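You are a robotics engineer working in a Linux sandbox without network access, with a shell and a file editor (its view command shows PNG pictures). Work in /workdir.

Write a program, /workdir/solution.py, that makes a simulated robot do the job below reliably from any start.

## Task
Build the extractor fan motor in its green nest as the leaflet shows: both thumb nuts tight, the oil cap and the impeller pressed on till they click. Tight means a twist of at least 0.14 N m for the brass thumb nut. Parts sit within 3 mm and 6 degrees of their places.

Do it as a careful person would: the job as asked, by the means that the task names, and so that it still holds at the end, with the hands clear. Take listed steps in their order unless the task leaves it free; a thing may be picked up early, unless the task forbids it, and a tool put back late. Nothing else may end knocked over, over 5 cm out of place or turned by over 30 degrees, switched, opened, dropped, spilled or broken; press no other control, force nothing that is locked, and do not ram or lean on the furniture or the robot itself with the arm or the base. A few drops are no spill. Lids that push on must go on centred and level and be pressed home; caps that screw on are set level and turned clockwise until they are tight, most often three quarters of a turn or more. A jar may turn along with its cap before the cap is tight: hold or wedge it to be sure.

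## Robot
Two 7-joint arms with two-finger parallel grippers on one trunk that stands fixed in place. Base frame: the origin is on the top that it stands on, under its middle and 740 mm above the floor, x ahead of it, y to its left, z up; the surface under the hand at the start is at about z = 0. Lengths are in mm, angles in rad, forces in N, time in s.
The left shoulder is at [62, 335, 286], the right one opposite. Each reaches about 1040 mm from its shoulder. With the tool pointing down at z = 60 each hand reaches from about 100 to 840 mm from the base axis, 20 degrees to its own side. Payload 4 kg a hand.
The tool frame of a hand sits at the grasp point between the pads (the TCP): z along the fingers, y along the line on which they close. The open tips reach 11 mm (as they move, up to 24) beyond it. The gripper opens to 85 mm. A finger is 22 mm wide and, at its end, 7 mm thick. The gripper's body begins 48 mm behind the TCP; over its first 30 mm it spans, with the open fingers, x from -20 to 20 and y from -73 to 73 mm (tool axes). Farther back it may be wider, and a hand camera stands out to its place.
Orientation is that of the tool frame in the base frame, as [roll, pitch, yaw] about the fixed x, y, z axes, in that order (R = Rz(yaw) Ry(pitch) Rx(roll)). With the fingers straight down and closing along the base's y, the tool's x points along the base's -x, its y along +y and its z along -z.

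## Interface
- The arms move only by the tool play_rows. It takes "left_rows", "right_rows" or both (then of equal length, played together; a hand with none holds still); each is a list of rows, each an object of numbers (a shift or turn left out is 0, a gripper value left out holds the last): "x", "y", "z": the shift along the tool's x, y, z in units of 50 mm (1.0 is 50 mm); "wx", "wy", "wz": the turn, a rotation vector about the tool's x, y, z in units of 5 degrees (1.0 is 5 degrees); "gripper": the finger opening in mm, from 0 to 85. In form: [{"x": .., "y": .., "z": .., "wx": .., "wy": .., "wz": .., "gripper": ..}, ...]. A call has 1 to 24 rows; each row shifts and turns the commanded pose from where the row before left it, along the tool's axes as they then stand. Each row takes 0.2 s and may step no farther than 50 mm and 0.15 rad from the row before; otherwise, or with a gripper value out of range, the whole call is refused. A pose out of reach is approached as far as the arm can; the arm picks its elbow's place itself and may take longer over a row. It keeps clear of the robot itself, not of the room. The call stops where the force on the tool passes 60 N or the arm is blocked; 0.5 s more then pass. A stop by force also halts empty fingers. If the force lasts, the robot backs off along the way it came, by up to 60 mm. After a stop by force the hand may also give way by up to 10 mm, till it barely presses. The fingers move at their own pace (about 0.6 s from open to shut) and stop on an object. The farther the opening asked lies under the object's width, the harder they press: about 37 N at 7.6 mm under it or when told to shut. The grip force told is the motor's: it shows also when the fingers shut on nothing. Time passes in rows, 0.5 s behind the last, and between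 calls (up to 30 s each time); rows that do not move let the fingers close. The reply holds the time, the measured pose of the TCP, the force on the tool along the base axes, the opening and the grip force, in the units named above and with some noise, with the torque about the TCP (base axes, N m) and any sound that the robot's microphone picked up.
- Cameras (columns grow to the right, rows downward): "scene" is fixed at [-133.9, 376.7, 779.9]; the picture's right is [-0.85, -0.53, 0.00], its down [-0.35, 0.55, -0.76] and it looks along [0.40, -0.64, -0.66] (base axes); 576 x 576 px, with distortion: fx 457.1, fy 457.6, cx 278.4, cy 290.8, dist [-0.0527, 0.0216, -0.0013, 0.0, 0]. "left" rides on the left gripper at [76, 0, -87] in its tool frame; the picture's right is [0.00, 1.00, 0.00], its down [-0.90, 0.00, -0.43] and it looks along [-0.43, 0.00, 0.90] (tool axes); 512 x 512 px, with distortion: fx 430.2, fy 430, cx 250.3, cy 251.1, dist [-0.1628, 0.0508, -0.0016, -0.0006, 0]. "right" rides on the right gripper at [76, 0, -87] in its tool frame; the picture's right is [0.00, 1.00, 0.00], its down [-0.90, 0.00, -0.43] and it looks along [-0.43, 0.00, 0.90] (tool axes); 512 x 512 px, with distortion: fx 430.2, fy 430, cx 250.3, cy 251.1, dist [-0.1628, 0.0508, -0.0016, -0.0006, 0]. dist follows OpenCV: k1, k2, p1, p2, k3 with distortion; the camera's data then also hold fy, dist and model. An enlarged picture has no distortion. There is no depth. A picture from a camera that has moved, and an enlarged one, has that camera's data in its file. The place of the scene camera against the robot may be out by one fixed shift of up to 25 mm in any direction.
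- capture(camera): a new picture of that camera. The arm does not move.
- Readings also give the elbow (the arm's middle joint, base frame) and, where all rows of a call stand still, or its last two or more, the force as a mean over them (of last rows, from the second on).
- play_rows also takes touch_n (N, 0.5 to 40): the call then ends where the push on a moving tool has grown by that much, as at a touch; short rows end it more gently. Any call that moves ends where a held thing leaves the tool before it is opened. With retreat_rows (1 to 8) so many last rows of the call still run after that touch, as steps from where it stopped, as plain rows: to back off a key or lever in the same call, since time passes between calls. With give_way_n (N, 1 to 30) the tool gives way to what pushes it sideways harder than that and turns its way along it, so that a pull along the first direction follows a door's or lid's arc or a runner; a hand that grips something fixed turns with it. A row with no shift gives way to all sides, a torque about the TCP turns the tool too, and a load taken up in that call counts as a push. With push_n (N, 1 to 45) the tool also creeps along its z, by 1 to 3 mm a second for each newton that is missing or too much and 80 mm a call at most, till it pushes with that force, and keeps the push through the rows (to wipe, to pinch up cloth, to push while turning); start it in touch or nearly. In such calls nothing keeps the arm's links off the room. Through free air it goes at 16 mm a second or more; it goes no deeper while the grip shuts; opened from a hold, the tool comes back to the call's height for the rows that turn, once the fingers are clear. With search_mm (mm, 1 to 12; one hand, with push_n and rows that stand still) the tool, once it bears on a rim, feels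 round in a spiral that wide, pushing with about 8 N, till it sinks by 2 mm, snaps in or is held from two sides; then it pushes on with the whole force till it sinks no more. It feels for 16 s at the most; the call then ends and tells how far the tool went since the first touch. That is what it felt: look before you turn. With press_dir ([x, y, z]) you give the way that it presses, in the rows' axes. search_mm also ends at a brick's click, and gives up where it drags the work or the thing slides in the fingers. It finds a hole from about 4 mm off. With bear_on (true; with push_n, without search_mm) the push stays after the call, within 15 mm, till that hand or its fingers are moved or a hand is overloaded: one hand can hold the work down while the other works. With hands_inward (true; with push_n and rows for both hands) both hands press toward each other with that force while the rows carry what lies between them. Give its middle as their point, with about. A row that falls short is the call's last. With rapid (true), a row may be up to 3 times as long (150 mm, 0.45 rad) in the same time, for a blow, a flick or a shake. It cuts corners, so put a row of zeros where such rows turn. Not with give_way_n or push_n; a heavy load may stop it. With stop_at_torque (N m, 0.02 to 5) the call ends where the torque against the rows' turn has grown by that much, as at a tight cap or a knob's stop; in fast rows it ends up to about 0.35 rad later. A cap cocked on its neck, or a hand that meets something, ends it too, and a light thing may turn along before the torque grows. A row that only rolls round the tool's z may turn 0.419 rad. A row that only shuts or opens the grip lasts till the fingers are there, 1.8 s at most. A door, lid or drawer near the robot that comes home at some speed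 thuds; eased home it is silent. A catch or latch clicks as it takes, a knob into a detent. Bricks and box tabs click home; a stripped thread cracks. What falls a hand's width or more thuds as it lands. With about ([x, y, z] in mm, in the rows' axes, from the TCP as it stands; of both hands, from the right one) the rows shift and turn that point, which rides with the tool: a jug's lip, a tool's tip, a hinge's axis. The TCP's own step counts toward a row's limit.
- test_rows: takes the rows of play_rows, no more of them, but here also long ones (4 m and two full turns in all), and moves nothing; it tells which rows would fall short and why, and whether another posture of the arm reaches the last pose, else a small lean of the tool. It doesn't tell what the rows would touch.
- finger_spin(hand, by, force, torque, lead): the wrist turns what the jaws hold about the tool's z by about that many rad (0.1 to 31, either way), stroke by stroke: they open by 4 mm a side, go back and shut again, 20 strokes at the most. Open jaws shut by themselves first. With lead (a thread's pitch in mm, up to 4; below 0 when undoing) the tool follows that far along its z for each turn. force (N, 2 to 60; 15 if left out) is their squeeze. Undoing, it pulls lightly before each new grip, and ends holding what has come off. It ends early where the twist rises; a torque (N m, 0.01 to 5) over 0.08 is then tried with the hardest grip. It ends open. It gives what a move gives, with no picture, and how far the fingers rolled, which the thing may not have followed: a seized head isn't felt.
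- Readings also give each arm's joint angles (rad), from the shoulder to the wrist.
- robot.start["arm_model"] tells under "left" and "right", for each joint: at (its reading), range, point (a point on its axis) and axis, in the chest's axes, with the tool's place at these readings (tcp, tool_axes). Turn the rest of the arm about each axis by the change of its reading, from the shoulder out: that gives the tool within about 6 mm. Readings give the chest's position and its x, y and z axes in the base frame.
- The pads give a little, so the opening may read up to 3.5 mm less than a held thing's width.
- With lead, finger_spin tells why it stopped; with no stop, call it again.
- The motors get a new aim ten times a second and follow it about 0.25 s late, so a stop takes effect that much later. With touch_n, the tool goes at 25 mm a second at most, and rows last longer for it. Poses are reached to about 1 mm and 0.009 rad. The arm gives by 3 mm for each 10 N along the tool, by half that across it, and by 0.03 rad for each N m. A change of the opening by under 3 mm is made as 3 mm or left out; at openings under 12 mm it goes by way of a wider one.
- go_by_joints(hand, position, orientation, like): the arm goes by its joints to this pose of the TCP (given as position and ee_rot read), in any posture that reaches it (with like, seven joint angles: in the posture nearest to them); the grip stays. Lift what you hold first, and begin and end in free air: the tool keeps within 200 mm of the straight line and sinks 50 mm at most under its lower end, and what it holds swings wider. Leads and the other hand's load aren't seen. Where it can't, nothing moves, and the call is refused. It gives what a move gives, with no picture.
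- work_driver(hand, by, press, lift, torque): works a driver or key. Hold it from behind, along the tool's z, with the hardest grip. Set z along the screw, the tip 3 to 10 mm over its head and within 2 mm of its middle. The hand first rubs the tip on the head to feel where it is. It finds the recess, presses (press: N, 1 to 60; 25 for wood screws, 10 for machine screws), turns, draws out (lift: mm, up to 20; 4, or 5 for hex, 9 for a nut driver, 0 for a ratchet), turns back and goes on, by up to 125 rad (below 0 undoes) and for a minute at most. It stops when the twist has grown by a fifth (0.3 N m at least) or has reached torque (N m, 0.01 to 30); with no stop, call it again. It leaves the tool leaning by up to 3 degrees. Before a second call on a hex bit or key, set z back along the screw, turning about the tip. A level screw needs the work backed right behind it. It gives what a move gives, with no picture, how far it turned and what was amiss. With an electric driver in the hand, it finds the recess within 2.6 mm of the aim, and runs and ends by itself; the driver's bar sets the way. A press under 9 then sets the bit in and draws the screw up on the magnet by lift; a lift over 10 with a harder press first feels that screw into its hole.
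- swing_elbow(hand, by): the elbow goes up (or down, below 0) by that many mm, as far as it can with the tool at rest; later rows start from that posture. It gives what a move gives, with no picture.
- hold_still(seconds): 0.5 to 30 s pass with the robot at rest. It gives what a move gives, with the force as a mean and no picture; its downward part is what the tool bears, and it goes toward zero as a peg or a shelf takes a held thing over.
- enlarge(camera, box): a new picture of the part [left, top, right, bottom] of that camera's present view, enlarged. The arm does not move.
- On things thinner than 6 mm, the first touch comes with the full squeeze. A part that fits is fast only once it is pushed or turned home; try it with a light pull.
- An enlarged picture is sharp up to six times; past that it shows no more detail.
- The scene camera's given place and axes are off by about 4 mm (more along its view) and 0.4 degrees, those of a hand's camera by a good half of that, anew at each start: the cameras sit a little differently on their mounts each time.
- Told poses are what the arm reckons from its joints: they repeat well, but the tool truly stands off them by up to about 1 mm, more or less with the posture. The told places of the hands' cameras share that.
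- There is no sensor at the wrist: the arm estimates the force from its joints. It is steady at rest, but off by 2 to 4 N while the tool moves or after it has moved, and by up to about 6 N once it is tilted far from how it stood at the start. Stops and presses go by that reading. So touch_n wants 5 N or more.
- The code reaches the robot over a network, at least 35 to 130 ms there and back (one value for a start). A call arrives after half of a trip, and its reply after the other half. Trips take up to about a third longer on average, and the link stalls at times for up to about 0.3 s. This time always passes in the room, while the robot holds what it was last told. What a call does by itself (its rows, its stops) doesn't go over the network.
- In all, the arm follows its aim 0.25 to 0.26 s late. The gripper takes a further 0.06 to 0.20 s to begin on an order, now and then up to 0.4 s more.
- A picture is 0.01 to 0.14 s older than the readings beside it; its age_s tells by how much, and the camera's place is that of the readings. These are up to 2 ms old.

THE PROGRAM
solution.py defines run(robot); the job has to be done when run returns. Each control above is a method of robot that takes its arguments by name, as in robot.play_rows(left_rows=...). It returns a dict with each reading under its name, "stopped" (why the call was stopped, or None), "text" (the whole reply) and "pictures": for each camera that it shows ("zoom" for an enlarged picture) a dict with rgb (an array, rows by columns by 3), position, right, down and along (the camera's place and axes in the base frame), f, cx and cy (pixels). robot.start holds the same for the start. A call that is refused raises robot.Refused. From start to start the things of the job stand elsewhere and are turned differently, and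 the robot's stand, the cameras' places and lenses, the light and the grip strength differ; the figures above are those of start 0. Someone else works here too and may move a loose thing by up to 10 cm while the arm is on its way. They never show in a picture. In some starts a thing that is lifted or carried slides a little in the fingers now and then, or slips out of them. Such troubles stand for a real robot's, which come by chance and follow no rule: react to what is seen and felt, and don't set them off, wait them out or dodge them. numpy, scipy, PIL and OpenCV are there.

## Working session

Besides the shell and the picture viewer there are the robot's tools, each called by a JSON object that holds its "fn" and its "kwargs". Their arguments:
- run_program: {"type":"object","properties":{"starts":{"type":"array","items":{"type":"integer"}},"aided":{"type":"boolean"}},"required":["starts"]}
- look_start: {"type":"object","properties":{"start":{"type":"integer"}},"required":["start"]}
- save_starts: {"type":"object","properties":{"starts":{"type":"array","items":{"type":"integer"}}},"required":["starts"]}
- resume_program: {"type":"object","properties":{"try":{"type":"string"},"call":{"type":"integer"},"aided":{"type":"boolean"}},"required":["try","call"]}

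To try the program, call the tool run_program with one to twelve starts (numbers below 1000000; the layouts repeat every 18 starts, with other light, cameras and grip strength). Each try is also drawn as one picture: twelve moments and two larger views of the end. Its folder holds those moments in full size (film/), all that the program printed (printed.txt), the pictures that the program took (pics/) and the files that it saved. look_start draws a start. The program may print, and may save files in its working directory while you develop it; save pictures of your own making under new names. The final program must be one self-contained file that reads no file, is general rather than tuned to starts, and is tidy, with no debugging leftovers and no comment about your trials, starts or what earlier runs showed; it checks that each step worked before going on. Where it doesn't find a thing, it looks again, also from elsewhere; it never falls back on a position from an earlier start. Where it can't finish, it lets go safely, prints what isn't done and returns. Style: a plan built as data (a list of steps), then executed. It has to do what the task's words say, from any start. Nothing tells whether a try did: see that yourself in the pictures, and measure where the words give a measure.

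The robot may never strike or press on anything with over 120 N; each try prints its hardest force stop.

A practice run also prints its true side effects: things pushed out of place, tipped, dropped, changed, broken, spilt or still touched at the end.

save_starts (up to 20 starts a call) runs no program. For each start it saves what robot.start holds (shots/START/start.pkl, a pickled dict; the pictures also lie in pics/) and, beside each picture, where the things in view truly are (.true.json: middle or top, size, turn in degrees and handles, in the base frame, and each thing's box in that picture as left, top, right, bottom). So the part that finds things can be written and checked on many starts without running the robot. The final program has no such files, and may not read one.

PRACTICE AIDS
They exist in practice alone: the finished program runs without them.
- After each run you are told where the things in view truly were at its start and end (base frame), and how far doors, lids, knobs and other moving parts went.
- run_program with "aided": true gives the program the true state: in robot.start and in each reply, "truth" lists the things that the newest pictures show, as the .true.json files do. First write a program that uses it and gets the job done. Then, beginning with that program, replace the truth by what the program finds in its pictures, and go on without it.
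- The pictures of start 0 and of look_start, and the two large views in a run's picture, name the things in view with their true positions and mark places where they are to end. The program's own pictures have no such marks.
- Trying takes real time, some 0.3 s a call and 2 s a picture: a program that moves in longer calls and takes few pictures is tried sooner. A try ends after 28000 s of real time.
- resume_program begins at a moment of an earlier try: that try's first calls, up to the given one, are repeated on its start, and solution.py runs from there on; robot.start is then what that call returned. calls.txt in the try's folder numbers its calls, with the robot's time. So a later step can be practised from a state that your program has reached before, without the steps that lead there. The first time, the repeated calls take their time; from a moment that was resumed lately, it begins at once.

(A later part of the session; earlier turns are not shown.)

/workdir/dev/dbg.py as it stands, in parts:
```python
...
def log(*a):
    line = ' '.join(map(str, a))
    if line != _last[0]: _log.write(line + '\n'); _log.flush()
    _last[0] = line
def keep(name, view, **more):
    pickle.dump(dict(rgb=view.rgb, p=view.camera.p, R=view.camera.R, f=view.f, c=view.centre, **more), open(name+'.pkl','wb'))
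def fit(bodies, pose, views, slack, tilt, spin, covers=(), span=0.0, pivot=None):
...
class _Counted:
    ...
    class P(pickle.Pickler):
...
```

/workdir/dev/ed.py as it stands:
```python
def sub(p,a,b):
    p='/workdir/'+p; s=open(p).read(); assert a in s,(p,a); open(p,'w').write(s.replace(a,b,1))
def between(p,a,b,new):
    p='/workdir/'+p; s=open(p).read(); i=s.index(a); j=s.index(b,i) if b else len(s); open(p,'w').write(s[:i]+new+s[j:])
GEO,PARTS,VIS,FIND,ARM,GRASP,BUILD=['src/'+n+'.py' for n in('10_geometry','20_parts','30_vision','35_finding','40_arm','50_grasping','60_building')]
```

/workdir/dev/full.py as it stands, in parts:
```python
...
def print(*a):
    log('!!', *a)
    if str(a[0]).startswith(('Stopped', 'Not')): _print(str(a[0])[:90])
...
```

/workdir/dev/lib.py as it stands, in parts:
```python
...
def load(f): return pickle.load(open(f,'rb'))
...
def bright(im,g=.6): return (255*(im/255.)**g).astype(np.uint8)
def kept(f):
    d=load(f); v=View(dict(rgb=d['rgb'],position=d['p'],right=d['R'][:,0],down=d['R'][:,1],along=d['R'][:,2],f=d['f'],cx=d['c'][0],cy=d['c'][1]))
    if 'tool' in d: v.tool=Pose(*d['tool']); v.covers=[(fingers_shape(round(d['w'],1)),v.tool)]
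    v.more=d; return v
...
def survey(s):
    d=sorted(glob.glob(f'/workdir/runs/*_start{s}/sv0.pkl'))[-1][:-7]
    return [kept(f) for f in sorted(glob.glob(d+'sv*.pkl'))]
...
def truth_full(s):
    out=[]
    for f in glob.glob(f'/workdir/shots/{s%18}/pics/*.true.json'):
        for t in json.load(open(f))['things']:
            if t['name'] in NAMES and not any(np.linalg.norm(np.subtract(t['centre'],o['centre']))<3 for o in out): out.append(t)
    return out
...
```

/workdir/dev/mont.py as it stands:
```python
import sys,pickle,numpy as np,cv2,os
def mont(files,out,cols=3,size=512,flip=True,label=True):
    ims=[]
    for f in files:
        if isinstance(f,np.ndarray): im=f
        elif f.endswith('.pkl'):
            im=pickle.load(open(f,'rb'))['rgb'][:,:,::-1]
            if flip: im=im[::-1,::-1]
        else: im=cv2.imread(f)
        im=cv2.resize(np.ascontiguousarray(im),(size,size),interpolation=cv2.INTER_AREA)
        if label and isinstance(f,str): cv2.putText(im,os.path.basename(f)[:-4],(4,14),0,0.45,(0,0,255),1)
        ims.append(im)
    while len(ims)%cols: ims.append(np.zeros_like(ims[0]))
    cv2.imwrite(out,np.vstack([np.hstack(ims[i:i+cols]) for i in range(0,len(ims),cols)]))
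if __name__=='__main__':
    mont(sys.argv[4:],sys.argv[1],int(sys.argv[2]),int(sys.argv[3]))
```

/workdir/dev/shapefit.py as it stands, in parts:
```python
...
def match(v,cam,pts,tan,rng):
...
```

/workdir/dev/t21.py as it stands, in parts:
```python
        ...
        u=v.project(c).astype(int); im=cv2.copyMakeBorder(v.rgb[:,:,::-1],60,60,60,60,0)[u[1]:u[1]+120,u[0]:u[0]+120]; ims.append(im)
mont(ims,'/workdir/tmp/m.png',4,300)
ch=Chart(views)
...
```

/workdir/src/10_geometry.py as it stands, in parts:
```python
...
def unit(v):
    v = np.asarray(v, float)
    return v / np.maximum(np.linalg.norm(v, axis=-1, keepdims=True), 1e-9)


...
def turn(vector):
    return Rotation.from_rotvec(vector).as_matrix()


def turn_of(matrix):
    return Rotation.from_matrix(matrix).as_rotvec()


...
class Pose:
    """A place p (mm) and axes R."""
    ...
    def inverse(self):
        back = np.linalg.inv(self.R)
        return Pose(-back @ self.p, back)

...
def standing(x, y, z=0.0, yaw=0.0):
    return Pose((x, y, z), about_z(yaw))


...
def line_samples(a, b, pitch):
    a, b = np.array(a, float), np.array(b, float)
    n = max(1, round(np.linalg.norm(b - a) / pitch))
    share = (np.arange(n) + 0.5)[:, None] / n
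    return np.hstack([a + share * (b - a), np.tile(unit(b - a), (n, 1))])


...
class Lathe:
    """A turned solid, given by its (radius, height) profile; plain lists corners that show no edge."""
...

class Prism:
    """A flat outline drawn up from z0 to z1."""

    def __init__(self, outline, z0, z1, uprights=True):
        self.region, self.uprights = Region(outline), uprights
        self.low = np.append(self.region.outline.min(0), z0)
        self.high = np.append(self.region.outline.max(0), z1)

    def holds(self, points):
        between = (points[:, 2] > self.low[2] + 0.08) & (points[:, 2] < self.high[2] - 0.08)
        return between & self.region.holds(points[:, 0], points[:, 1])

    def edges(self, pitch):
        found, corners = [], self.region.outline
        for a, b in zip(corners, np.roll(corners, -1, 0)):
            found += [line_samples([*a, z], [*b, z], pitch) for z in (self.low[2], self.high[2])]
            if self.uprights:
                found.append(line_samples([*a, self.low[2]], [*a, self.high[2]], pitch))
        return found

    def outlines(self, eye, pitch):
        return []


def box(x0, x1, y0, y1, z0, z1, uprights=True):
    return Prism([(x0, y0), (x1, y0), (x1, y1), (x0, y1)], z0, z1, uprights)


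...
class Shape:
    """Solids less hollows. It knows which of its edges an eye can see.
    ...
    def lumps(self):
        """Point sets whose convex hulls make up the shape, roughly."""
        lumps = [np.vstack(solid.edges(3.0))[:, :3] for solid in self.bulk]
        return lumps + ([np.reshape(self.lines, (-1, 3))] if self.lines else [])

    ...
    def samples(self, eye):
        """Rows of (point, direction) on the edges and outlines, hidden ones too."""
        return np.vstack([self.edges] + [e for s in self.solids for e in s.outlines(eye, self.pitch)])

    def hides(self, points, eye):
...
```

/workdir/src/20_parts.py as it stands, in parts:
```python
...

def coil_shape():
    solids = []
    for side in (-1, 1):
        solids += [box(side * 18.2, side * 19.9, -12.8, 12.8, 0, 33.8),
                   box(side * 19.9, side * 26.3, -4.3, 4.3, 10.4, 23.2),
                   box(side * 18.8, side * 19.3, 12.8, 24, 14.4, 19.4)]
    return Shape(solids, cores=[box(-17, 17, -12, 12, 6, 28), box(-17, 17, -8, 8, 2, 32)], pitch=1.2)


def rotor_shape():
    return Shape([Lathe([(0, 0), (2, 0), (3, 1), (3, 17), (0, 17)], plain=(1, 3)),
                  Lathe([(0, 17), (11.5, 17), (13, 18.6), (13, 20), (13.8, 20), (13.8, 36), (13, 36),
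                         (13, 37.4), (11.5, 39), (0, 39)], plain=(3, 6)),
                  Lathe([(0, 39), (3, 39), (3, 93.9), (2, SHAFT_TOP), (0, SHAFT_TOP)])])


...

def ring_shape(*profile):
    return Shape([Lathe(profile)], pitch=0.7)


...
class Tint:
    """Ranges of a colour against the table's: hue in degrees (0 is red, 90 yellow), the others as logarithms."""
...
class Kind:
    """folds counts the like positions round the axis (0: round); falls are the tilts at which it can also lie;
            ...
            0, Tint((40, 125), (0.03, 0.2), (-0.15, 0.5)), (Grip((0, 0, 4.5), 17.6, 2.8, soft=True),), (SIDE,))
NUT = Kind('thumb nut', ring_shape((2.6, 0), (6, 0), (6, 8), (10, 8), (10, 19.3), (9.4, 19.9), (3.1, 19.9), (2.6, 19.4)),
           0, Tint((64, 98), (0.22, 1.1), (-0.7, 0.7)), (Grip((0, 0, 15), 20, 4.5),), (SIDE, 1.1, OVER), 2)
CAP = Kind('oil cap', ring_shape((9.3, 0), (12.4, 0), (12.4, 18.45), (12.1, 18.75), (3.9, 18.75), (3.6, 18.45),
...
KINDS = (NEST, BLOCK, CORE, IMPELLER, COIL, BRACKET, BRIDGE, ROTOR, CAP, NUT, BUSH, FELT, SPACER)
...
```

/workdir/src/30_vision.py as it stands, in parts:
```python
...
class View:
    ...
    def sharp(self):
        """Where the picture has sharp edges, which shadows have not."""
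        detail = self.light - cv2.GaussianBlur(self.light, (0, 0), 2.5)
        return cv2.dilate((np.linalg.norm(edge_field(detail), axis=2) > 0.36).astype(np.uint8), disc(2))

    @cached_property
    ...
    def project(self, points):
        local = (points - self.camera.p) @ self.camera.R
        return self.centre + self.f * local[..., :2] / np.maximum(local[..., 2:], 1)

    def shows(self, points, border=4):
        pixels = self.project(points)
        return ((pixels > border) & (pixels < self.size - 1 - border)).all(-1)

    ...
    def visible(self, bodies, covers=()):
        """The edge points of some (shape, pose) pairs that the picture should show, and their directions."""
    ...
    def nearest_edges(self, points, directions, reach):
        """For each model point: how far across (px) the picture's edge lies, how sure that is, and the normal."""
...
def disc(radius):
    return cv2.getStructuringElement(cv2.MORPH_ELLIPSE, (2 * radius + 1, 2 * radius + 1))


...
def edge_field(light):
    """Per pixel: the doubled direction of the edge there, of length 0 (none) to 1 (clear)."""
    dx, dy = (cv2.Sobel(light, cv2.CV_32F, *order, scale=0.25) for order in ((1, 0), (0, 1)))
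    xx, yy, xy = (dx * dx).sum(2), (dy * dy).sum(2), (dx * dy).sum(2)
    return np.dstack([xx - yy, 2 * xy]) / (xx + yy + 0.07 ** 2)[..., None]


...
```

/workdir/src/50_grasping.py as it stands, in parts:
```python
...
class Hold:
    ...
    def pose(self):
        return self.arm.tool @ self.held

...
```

```bash
cd /workdir && cat > dev/t22.py <<'EOF'
from lib import *
def sharp(self):
    detail = self.light - cv2.GaussianBlur(self.light, (0, 0), 2.5)
    lines = np.linalg.norm(cv2.GaussianBlur(edge_field(detail), (0, 0), 1.5), axis=2) > 0.2
    _, patches, sizes, _ = cv2.connectedComponentsWithStats(lines.astype(np.uint8))
    return cv2.dilate((lines & (sizes[patches, cv2.CC_STAT_AREA] > 30)).astype(np.uint8), disc(2))
fs=['030_start27/look2_0','030_start27/look2_2','030_start27/sv10','030_start46/sv4','028_start29/sv4','028_start29/sv6','028_start18/sv4','030_start26/sv6']
ims=[]
for f in fs:
    v=kept('/workdir/runs/'+f+'.pkl'); im=v.rgb[:,:,::-1].copy(); s=sharp(v); im[s>0]=im[s>0]*.6+np.array([0,0,100]); ims.append(im[::-1,::-1])
mont(ims,'/workdir/tmp/m.png',4,380)
EOF
cd dev && python3 t22.py
```

```text
(no output)
```

View /workdir/tmp/m.png

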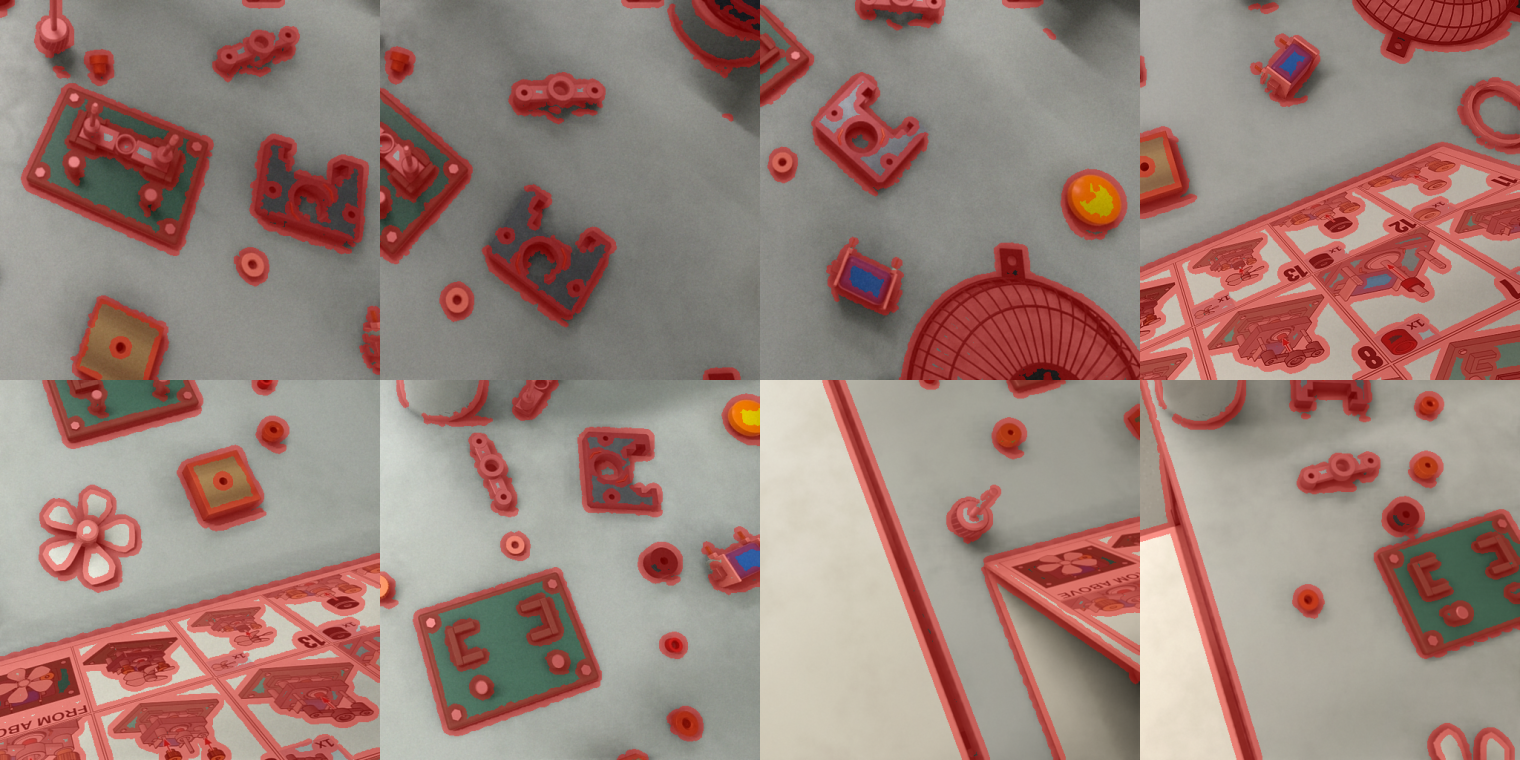

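```bash
cd /workdir && cat > dev/x.py <<'EOF'
from ed import *
sub(VIS,'''        return cv2.dilate((np.linalg.norm(edge_field(detail), axis=2) > 0.36).astype(np.uint8), disc(2))
''','''        lines = np.linalg.norm(cv2.GaussianBlur(edge_field(detail), (0, 0), 1.5), axis=2) > 0.2
        _, patches, sizes, _ = cv2.connectedComponentsWithStats(lines.astype(np.uint8))
        return cv2.dilate((lines & (sizes[patches, cv2.CC_STAT_AREA] > 30)).astype(np.uint8), disc(2))
''')
sub(VIS,'"""Where the picture has sharp edges, which shadows have not."""','"""Where the picture has sharp edges, which shadows and grain have not."""')
EOF
cd dev && python3 x.py && cat > t22.py <<'EOF'
from lib import *
import collections
S=collections.defaultdict(collections.Counter)
for s in range(18):
    for t in truth_full(s):
        if t['tilt']<3: S[t['name']][(tuple(t['size']),t['centre'][2])]+=1
for k,v in S.items(): print(k,v.most_common(4))
print(truth_full(0)[0])
EOF
python3 t22.py; cd ..; grep -h 'confirm ' runs/0{26,28,30}_start*/log.txt | grep '^   confirm' | sort -s -k2,3 | awk '{print}' | cut -c12-90 | column -c 200 | head -70
```

```text
studded bracket [(((80.0, 18.0, 71.0), 36.0), 17)]
bronze bush [(((17.0, 17.0, 17.0), 9.0), 35)]
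stator core [(((78.0, 65.0, 16.0), 8.0), 18)]
field coil [(((53.0, 38.0, 34.0), 17.0), 18)]
small cage rotor [(((28.0, 28.0, 95.0), 48.0), 18)]
shaft spacer [(((11.0, 11.0, 10.0), 5.0), 18)]
bridge bracket [(((79.0, 23.0, 27.0), 14.0), 18)]
felt oil ring [(((17.0, 17.0, 8.0), 4.0), 18)]
brass thumb nut [(((19.0, 19.0, 20.0), 10.0), 34)]
oil cap [(((24.0, 24.0, 19.0), 10.0), 17)]
impeller [(((81.0, 84.0, 24.0), 12.0), 18)]
rotor block [(((50.0, 50.0, 20.0), 10.0), 15)]
{'name': 'studded bracket', 'centre': [230.0, 68.0, 36.0], 'size': [80.0, 18.0, 71.0], 'yaw': 180.0, 'tilt': 0, 'foot_top_z': [0.0, 71.0], 'box': [185, 415, 226, 461]}bash: column: command not found
```

```bash
cd /workdir && cat > dev/fits.py <<'EOF'
from lib import *
import re
def fits(pattern='0[23][0-9]_start*'):
    out=[]
    for d in sorted(glob.glob('/workdir/runs/'+pattern)):
        if not os.path.exists(d+'/log.txt'): continue
        for l in open(d+'/log.txt'):
            m=re.match(r'  fit(\d+) (\w+) (.*?) score ([\d.]+)',l)
            if m and os.path.exists(f'{d}/fit{m[1]}.pkl'): out.append((f'{d}/fit{m[1]}.pkl',m[2],m[3],float(m[4])))
    return out
if __name__=='__main__':
    import collections
    C=collections.defaultdict(list)
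    for f,w,n,s in fits('0{}_start*'.format('[23][0-9]')): C[(n.split('+')[0]+('+' if '+' in n else ''),w)].append(s)
    for k,v in sorted(C.items()): print(k,len(v),np.percentile(v,[0,10,50,90]))
EOF
cd dev && python3 fits.py
```

```text
('bridge bracket', 'confirm') 8 [0.61 0.62 0.68 0.7 ]
('bridge bracket', 'see_closely') 18 [0.61 0.61 0.68 0.72]
('bridge bracket', 'see_held') 37 [0.14 0.19 0.34 0.64]
('bronze bush', 'confirm') 14 [0.64 0.67 0.85 0.91]
('bronze bush', 'find_in_place') 127 [0.03 0.04 0.06 0.09]
('bronze bush', 'see_closely') 38 [0.01 0.66 0.83 0.88]
('bronze bush', 'see_held') 30 [0.64 0.68 0.72 0.75]
('felt ring', 'confirm') 4 [0.71 0.72 0.76 0.78]
('felt ring', 'see_closely') 8 [0.68 0.69 0.7  0.72]
('felt ring', 'see_held') 28 [0.2  0.21 0.41 0.66]
('field coil', 'confirm') 9 [0.39 0.41 0.44 0.56]
('field coil', 'see_closely') 40 [0.4  0.44 0.62 0.66]
('field coil', 'see_held') 360 [0.17 0.23 0.29 0.4 ]
('impeller', 'confirm') 3 [0.65 0.65 0.66 0.66]
('impeller', 'see_closely') 6 [0.68 0.68 0.71 0.73]
('impeller', 'see_held') 26 [0.18 0.2  0.53 0.56]
('nest', 'see_assembly') 33 [0.63 0.65 0.68 0.72]
('nest+', 'see_assembly') 279 [0.25 0.5  0.6  0.68]
('oil cap', 'confirm') 3 [0.77 0.78 0.81 0.82]
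('oil cap', 'see_closely') 10 [0.77 0.77 0.78 0.8 ]
('oil cap', 'see_held') 29 [0.15 0.17 0.28 0.78]
('rotor', 'confirm') 8 [0.68 0.69 0.72 0.76]
('rotor', 'see_closely') 16 [0.66 0.68 0.72 0.76]
('rotor', 'see_held') 56 [0.16 0.23 0.45 0.65]
('shaft end', 'see_shaft') 30 [0.   0.   0.8  0.87]
('shaft spacer', 'confirm') 8 [0.78 0.79 0.83 0.85]
('shaft spacer', 'see_closely') 20 [0.82 0.85 0.87 0.88]
('shaft spacer', 'see_held') 18 [0.56 0.62 0.69 0.76]
('stator core', 'confirm') 11 [0.7  0.71 0.76 0.78]
('stator core', 'see_closely') 28 [0.65 0.66 0.72 0.8 ]
('stator core', 'see_held') 64 [0.18 0.22 0.39 0.78]
('studded bracket', 'confirm') 11 [0.64 0.69 0.71 0.74]
('studded bracket', 'see_assembly') 36 [0.55 0.61 0.66 0.7 ]
('studded bracket', 'see_closely') 26 [0.53 0.61 0.65 0.69]
('studded bracket', 'see_held') 24 [0.58 0.61 0.66 0.7 ]
('studded bracket+', 'see_assembly') 242 [0.07 0.42 0.54 0.69]
('thumb nut', 'confirm') 14 [0.36 0.38 0.43 0.5 ]
('thumb nut', 'find_in_place') 64 [0.1  0.11 0.23 0.44]
('thumb nut', 'see_closely') 34 [0.39 0.42 0.48 0.55]
('thumb nut', 'see_held') 611 [0.06 0.11 0.17 0.48]
```

```bash
cd /workdir/dev && cat > t23.py <<'EOF'
from fits import *
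name=sys.argv[1]; F=fits('03[0-9]_start*')+fits('028_start*')
def crop(f,z=None):
    v=kept(f); d=v.more; K={k.name:k for k in KINDS}[name]; P=Pose(*d['end'])
    px=v.project(P(K.shape.cloud)); c=(px.min(0)+px.max(0))/2; r=np.ptp(px,axis=0).max()*.6
    z=190/r; M=np.array([[z,0,190-z*c[0]],[0,z,190-z*c[1]]]); im=cv2.warpAffine(bright(v.rgb[:,:,::-1],.75),M,(380,380),flags=cv2.INTER_CUBIC)
    o=im.copy(); pts,_=v.visible([(K.shape,P)],[({k.name:k for k in KINDS}[n].shape,Pose(p,R)) for n,p,R in d['covers'] if n])
    for u in v.project(pts)*z+M[:,2]: cv2.circle(o,(int(round(u[0])),int(round(u[1]))),1,(255,0,255),-1)
    return im[::-1,::-1],o[::-1,::-1]
sel=[]
for w in ('see_closely','see_held','confirm'):
    seen=set()
    for f,ww,n,s in sorted(F,key=lambda r:-r[3]):
        if ww==w and n==name and f.split('/')[-2] not in seen and len(seen)<(2 if w=='confirm' else 1): seen.add(f.split('/')[-2]); sel.append(f)
print(sel); C=[crop(f) for f in sel]
mont([c[0] for c in C]+[c[1] for c in C],'/workdir/tmp/m.png',len(C),380)
EOF
python3 t23.py 'thumb nut'; cp ../tmp/m.png ../tmp/m1.png; python3 t23.py 'field coil'
```

```text
['/workdir/runs/030_start46/fit115.pkl', '/workdir/runs/030_start46/fit217.pkl', '/workdir/runs/030_start46/fit107.pkl', '/workdir/runs/030_start24/fit172.pkl']
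['/workdir/runs/028_start18/fit049.pkl', '/workdir/runs/030_start46/fit033.pkl', '/workdir/runs/030_start20/fit061.pkl', '/workdir/runs/030_start46/fit061.pkl']
```

View /workdir/tmp/m1.png

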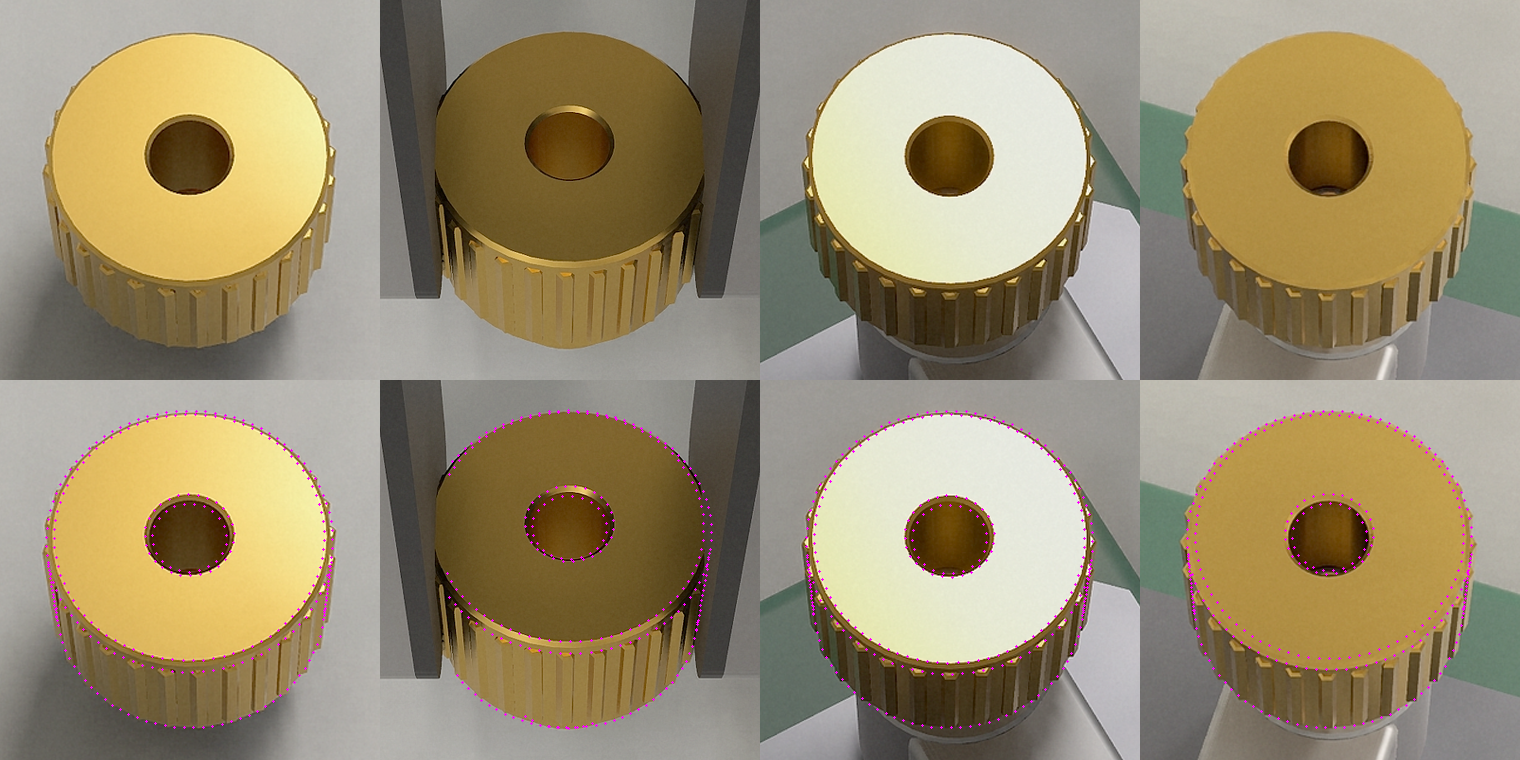

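View /workdir/tmp/m.png

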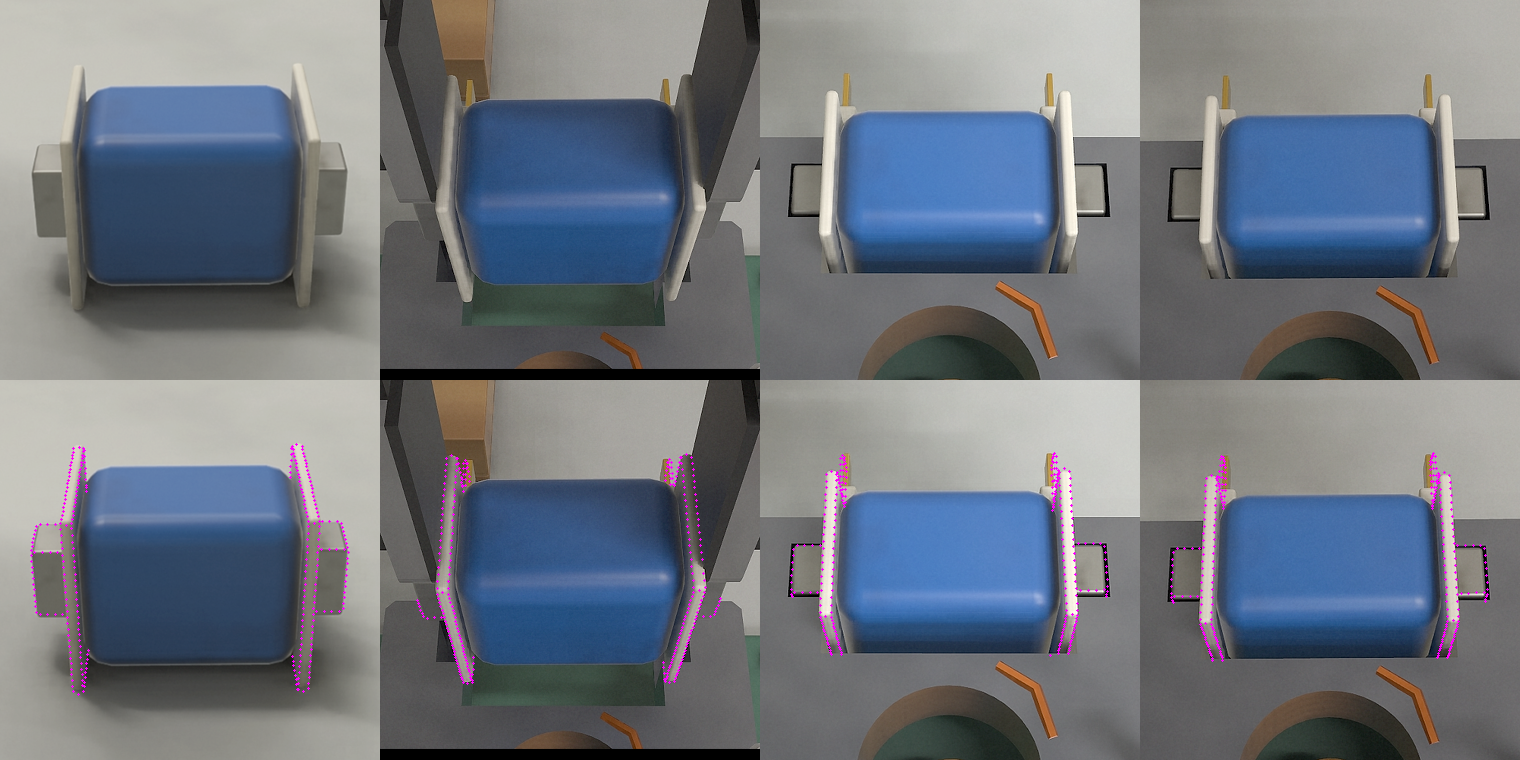

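```bash
cd /workdir/dev && nproc && free -g | head -2 && cat > t24.py <<'EOF'
from fits import *
from multiprocessing import Pool
K={k.name:k for k in KINDS}
def one(r):
    f,w,n,s=r; v=kept(f); d=v.more; P=Pose(*d['end']); cov=[(K[n].shape,Pose(p,R)) for n,p,R in d['covers'] if n]
    if P.tilt>.05: return None
    P=standing(*P.p,P.yaw); a=fit(K[n].shape,P,[v],6,0.002,.05,cov); a=fit(K[n].shape,a.pose,[v],6,0.002,.05,cov)
    return n,f.split('/')[-2],a.pose.p[2],a.score
F=[r for r in fits() if r[1]=='see_closely' and r[3]>.35]; F=list({(r[0].split('/')[-2],r[2],round(float(load(r[0])['end'][0][0])/5)):r for r in F}.values())
with Pool() as p: R=[r for r in p.map(one,F) if r]
for n in K:
    z=np.array([r[2] for r in R if r[0]==n])
    if len(z): print(n,len(z),'z %.2f sd %.2f'%(z.mean(),z.std()),'score %.2f'%np.mean([r[3] for r in R if r[0]==n]))
for d in sorted({r[1] for r in R}): print(d,np.array([r[2] for r in R if r[1]==d]))
EOF
OMP_NUM_THREADS=1 python3 t24.py
```

```text
2
               total        used        free      shared  buff/cache   available
Mem:               3           0           3           0           0           3
stator core 13 z 0.73 sd 0.39 score 0.73
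impeller 3 z 2.03 sd 0.14 score 0.71
field coil 12 z 1.48 sd 0.32 score 0.53
studded bracket 14 z 0.65 sd 0.56 score 0.65
bridge bracket 10 z 0.76 sd 0.29 score 0.67
rotor 8 z 1.27 sd 0.35 score 0.72
oil cap 5 z 2.08 sd 0.40 score 0.77
thumb nut 12 z 3.10 sd 1.35 score 0.50
bronze bush 18 z 1.71 sd 0.36 score 0.80
felt ring 4 z 1.69 sd 0.06 score 0.70
shaft spacer 10 z 1.36 sd 0.20 score 0.86
022_start14 [4.64]
023_start14 [4.71]
024_start14 [1.9  1.59 2.23]
025_start14 [1.74 2.25]
026_start14 [1.97]
028_start18 [0.95 1.87 1.87 1.29 1.26]
028_start19 [-0.18  1.75  0.39  1.82  1.49  1.51  1.47  0.57]
028_start23 [0.72 2.34 0.81 1.52 1.5  1.09 0.93]
028_start29 [1.36 1.36 1.57 1.   2.04 1.03 1.32 0.07]
028_start34 [ 0.53  0.53  1.61 -0.1   0.66  0.9   1.29  0.96  1.16  0.87]
030_start20 [-0.07  1.37  0.51  1.43]
030_start21 [0.76 2.36 1.24 1.25 1.33 1.31 1.08 1.08 0.92 4.89 1.18 3.1  1.53 1.69 2.39 2.23]
030_start24 [0.93 1.27 1.11 1.19 1.81 1.53 1.53 1.75 0.84 3.25 2.16 0.92 1.89 1.73 1.29 2.23 1.9 ]
030_start26 [0.97 2.01 0.35 1.03 1.85 1.7  1.37 0.71 3.1  4.87 2.04]
030_start27 [-0.52  0.38  1.62  1.46  0.76]
030_start46 [1.33 1.43 0.41 1.44 0.6  1.1  0.55 2.28 1.93 1.08]
```

```bash
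cd /workdir && cat > dev/x.py <<'EOF'
from ed import *
sub(GEO,'''class Prism:
''','''class Roller:
    """A round bar along x, of which only the outline shows."""

    def __init__(self, half_length, y, z, radius):
        self.centre, self.radius = np.array([0.0, y, z]), radius
        self.low, self.high = (self.centre + side * np.array([half_length, radius, radius]) for side in (-1, 1))

    def holds(self, points):
        d = points - self.centre
        return (np.abs(d[:, 0]) < self.high[0]) & (np.hypot(d[:, 1], d[:, 2]) < self.radius - 0.08)

    def edges(self, pitch):
        return []

    def outlines(self, eye, pitch):
        aside = self.radius * unit(np.cross(eye - self.centre, (1, 0, 0)))
        end = self.high * (1, 0, 0)
        return [line_samples(middle - end, middle + end, pitch) for middle in (self.centre + aside, self.centre - aside)]


class Prism:
''')
sub(GEO,"lumps = [np.vstack(solid.edges(3.0))[:, :3] for solid in self.bulk]","lumps = [np.vstack(edges)[:, :3] for solid in self.bulk if (edges := solid.edges(3.0))]")
between(PARTS,'def coil_shape','def rotor_shape','''def coil_shape():
    solids = [Roller(14, y, z, 4) for y in (-7.5, 7.5) for z in (6.2, 27.8)]
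    for side in (-1, 1):
        solids += [box(side * 18.2, side * 19.9, -12.8, 12.8, 0, 33.8),
                   box(side * 19.9, side * 26.3, -4.3, 4.3, 10.4, 23.2),
                   box(side * 17.9, side * 18.6, 15, 24, 14.4, 19.4)]
    return Shape(solids, cores=[box(-17, 17, -11, 11, 6, 28), box(-17, 17, -8, 8, 3, 31)], pitch=1.2)


''')
between(PARTS,"NUT = Kind(","           0, Tint((64, 98)","""NUT = Kind('thumb nut', ring_shape((2.7, 0), (6, 0), (6, 8), (10.15, 8.3), (10.15, 19), (10, 19), (10, 19.6), (9.6, 20),
                                   (3.1, 20), (2.7, 19.6), plain=(4, 5)),
""")
sub(PARTS,'''def ring_shape(*profile):
    return Shape([Lathe(profile)], pitch=0.7)''','''def ring_shape(*profile, plain=()):
    return Shape([Lathe(profile, plain=plain)], pitch=0.7)''')
EOF
cd dev && python3 x.py && cat > bundle.py <<'EOF'
"""bundle.py KIND 'source with {value} parameters'"""
from fits import *
import re
K={k.name:k for k in KINDS}
def pictures(name,per=14,pattern='0[23][0-9]_start*',bias=0.7):
    F=fits(pattern); out=[]; rng=np.random.default_rng(0)
    for w in ('see_closely','see_held','confirm','see_assembly'):
        G=[r for r in F if r[1]==w and r[2]==name]
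        if not G: continue
        top=np.percentile([r[3] for r in G],95); seen={}
        for r in G:
            if r[3]>.7*top:
                d=load(r[0]); seen[(r[0].split('_')[-1].split('/')[0],*np.round(d['end'][0]/25))]=r
        G=list(seen.values())
        for k in rng.permutation(len(G))[:per]:
            v=kept(G[k][0]); d=v.more; P=Pose(*d['end']); table=(w=='see_closely' or name=='nest') and P.tilt<.05
            if w=='see_closely' and not table: continue
            if table: P=standing(*P.p[:2],bias,P.yaw)
            out.append(dict(v=v,P=P,P0=P,w=w,table=table,cov=[(K[n].shape,Pose(p,R)) for n,p,R in d['covers'] if n]))
    return out
def bundle(name,src,its=9,prior=.5,pics=None,show=True):
    vals=list(dict.fromkeys(re.findall(r'\{([\d.]+\w?)\}',src))); th0=np.array([float(re.sub('[a-z]','',x)) for x in vals]); th=th0.copy()
    def text(th,nd=6): return re.sub(r'\{([\d.]+\w?)\}',lambda m:'%g'%round(th[vals.index(m[1])],nd),src)
    def make(th): return eval(text(th),globals())
    pics=pics or pictures(name); sh=make(th)
    for q in pics: q['P']=fit(sh,q['P'],[q['v']],(3,3,.3) if q['table'] else 3,.002 if q['table'] else .02,.05,q['cov'],span=2).pose
    for it in range(its):
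        sh=make(th); var=[]
        for k in range(len(th)): var.append([(e,make(th+e*np.eye(len(th))[k])) for e in(.002,-.002)])
        H=np.eye(len(th))/prior**2; g=-(th-th0)/prior**2; back=[]; sc=[]; reach=2.5 if it<3 else 1.5 if it<6 else 1.1; per={}
        for q in pics:
            v,P=q['v'],q['P']; eye=P.inverse()(v.camera.p); S=sh.samples(eye); pts=P(S[:,:3]); keep=np.flatnonzero(v.shows(pts))
            for s,p in [(sh,P),*((s.cover,p) for s,p in q['cov']+v.covers)]:
                l=p.inverse(); i=l(pts[keep]); keep=keep[~s.hides(i,l(v.camera.p))&~s.holds(i)]
            pts=pts[keep]; dirs=S[keep,3:]@P.R.T; off,sure,n=v.nearest_edges(pts,dirs,reach); w=sure/(sure+.3)*min(1,250/len(pts))/(.5+reach**2)
            s13=v.nearest_edges(pts,dirs,1.3)[1]; sc.append(s13.mean())
            if it==its-1:
                groups=[e for s in sh.solids+sh.hollows for e in s.edges(sh.pitch)]+[line_samples(a,b,sh.pitch) for a,b in sh.lines]; ids=np.concatenate([np.full(len(e),k) for k,e in enumerate(groups)]+[np.full(len(S)-len(sh.edges),-1)])
                for k in np.unique(ids[keep]):
                    e=groups[k][0,:3] if k>=0 else np.zeros(3); m=groups[k][:,:3].mean(0) if k>=0 else e
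                    per.setdefault(tuple(np.round([abs(m[0]),m[1],m[2],np.linalg.norm(e-m)],1)),[]).extend(s13[ids[keep]==k])
            loc=(pts-v.camera.p)@v.camera.R; ac=np.column_stack([n,-(n*loc[:,:2]).sum(1)/loc[:,2]])@v.camera.R.T*v.f/loc[:,2:]
            Jp=np.hstack([ac,np.cross(pts-P.p,ac)]); Jt=np.zeros((len(pts),len(th)))
            for k,vs in enumerate(var):
                for e,s2 in vs:
                    S2=s2.samples(eye)
                    if len(S2)==len(S): Jt[:,k]=(((S2[keep,:3]-S[keep,:3])@P.R.T/e)*ac).sum(1); break
            st=np.diag(1/np.array([5,5,.15,.002,.002,.1] if q['table'] else [5,5,5,.015,.015,.1])**2); mv=np.append(P.p-q['P0'].p,turn_of(P.R@q['P0'].R.T))
            A=st+Jp.T@(Jp*w[:,None]); b=-st@mv+Jp.T@(w*off); C=Jp.T@(Jt*w[:,None]); Ai=np.linalg.inv(A)
            H+=Jt.T@(Jt*w[:,None])-C.T@Ai@C; g+=Jt.T@(w*off)-C.T@Ai@b; back.append((Ai,b,C))
        d=np.clip(np.linalg.solve(H,g),-.4,.4); th=th+d
        for q,(Ai,b,C) in zip(pics,back):
            x=Ai@(b-C@d); q['P']=Pose(q['P'].p+x[:3],turn(x[3:])@q['P'].R)
        if it in(0,its-1): print(name,len(pics),{w:np.round(np.percentile([s for s,q in zip(sc,pics) if q['w']==w],[0,50]),2).tolist() for w in dict.fromkeys(q['w'] for q in pics)})
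    sd=np.sqrt(np.diag(np.linalg.inv(H)))
    print('  ',' '.join(f'{a}>{b:.2f}'+('?' if s>.1 else '') for a,b,s in zip(vals,th,sd)))
    if show: print('   weak:',' '.join(f'{list(map(float,k))}:{np.mean(x):.2f}x{len(x)//len(pics)}' for k,x in per.items() if np.mean(x)<.45 and len(x)>4*len(pics)))
    return make(th),pics
EOF
cat > t25.py <<'EOF'
from bundle import *
bundle('bronze bush','ring_shape(({3.25}, 0), (5.1, 0), ({6.05}, 1), ({6.05}, {8.8}), ({8.95}, {8.8}), ({8.95}, {16.7}), ({8.65}, 17), ({4.45}, 17), ({3.25}, {15.8}))')
bundle('thumb nut','ring_shape(({2.7}, 0), (6, 0), (6, 8), ({10.15}, {8.3}), ({10.15}, 19), ({10}, 19), ({10}, {19.6}), ({9.6}, 20), ({3.1}, 20), ({2.7}, {19.6a}), plain=(4, 5))')
bundle('shaft spacer','ring_shape(({3.3}, 0), (5.7, 0), ({6}, {0.3}), ({6}, {9.7}), ({5.7}, 10), ({4.15}, 10), ({3.3}, {9.2}))')
bundle('oil cap','ring_shape((9.3, 0), ({12.4}, {0.1}), ({12.4}, {18.7}), ({12.1}, 19), ({3.9}, 19), ({3.6}, {18.7a}), ({3.6}, {16.6}), (9.3, {16.6}))')
P=[q for q in pictures('felt ring') if q['w']!='see_held']
bundle('felt ring','ring_shape(({3.4}, 0), (8.5, 0), ({8.8}, {0.3}), ({8.8}, {7.7}), ({8.5}, 8), ({4.25}, 8), ({3.4}, {7.2}))',pics=P)
EOF
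time OMP_NUM_THREADS=1 python3 t25.py
```

```text
bronze bush 42 {'see_closely': [0.62, 0.83], 'see_held': [0.63, 0.71], 'confirm': [0.63, 0.84]}
bronze bush 42 {'see_closely': [0.67, 0.84], 'see_held': [0.67, 0.77], 'confirm': [0.67, 0.87]}
   3.25>3.25 6.05>6.12 8.8>9.18 8.95>8.98 16.7>16.60 8.65>8.73 4.45>4.46 15.8>15.76
   weak: 
thumb nut 35 {'see_closely': [0.53, 0.64], 'see_held': [0.43, 0.57], 'confirm': [0.52, 0.53]}
thumb nut 35 {'see_closely': [0.62, 0.73], 'see_held': [0.47, 0.7], 'confirm': [0.58, 0.61]}
   2.7>2.91 10.15>10.06 8.3>8.22 10>9.97 19.6>19.61 9.6>9.71 3.1>3.15 19.6a>19.50
   weak: [0.0, 0.0, 0.0, 0.0]:0.35x24
shaft spacer 28 {'see_closely': [0.81, 0.86], 'see_held': [0.56, 0.7], 'confirm': [0.78, 0.84]}
shaft spacer 28 {'see_closely': [0.83, 0.87], 'see_held': [0.58, 0.71], 'confirm': [0.79, 0.82]}
   3.3>3.35 6>6.02 0.3>0.17 9.7>9.61 5.7>5.75 4.15>4.17 9.2>9.15
   weak: [0.0, 0.0, 0.0, 3.4]:0.10x4
oil cap 11 {'see_closely': [0.74, 0.76], 'see_held': [0.69, 0.71], 'confirm': [0.77, 0.81]}
oil cap 11 {'see_closely': [0.71, 0.72], 'see_held': [0.78, 0.79], 'confirm': [0.74, 0.76]}
   12.4>12.38 0.1>-0.01 18.7>19.00 12.1>12.33 3.9>3.95 3.6>3.74 18.7a>18.58 16.6>17.28
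   weak: 
felt ring 7 {'see_closely': [0.69, 0.7], 'confirm': [0.71, 0.74]}
felt ring 7 {'see_closely': [0.7, 0.71], 'confirm': [0.72, 0.73]}
   3.4>3.44 8.8>8.82 0.3>0.09 7.7>7.50 8.5>8.58 4.25>4.28 7.2>7.05
   weak: [0.0, -0.0, 0.0, 3.4]:0.13x5
real	0m9.301s
user	0m9.011s
sys	0m0.241s
```

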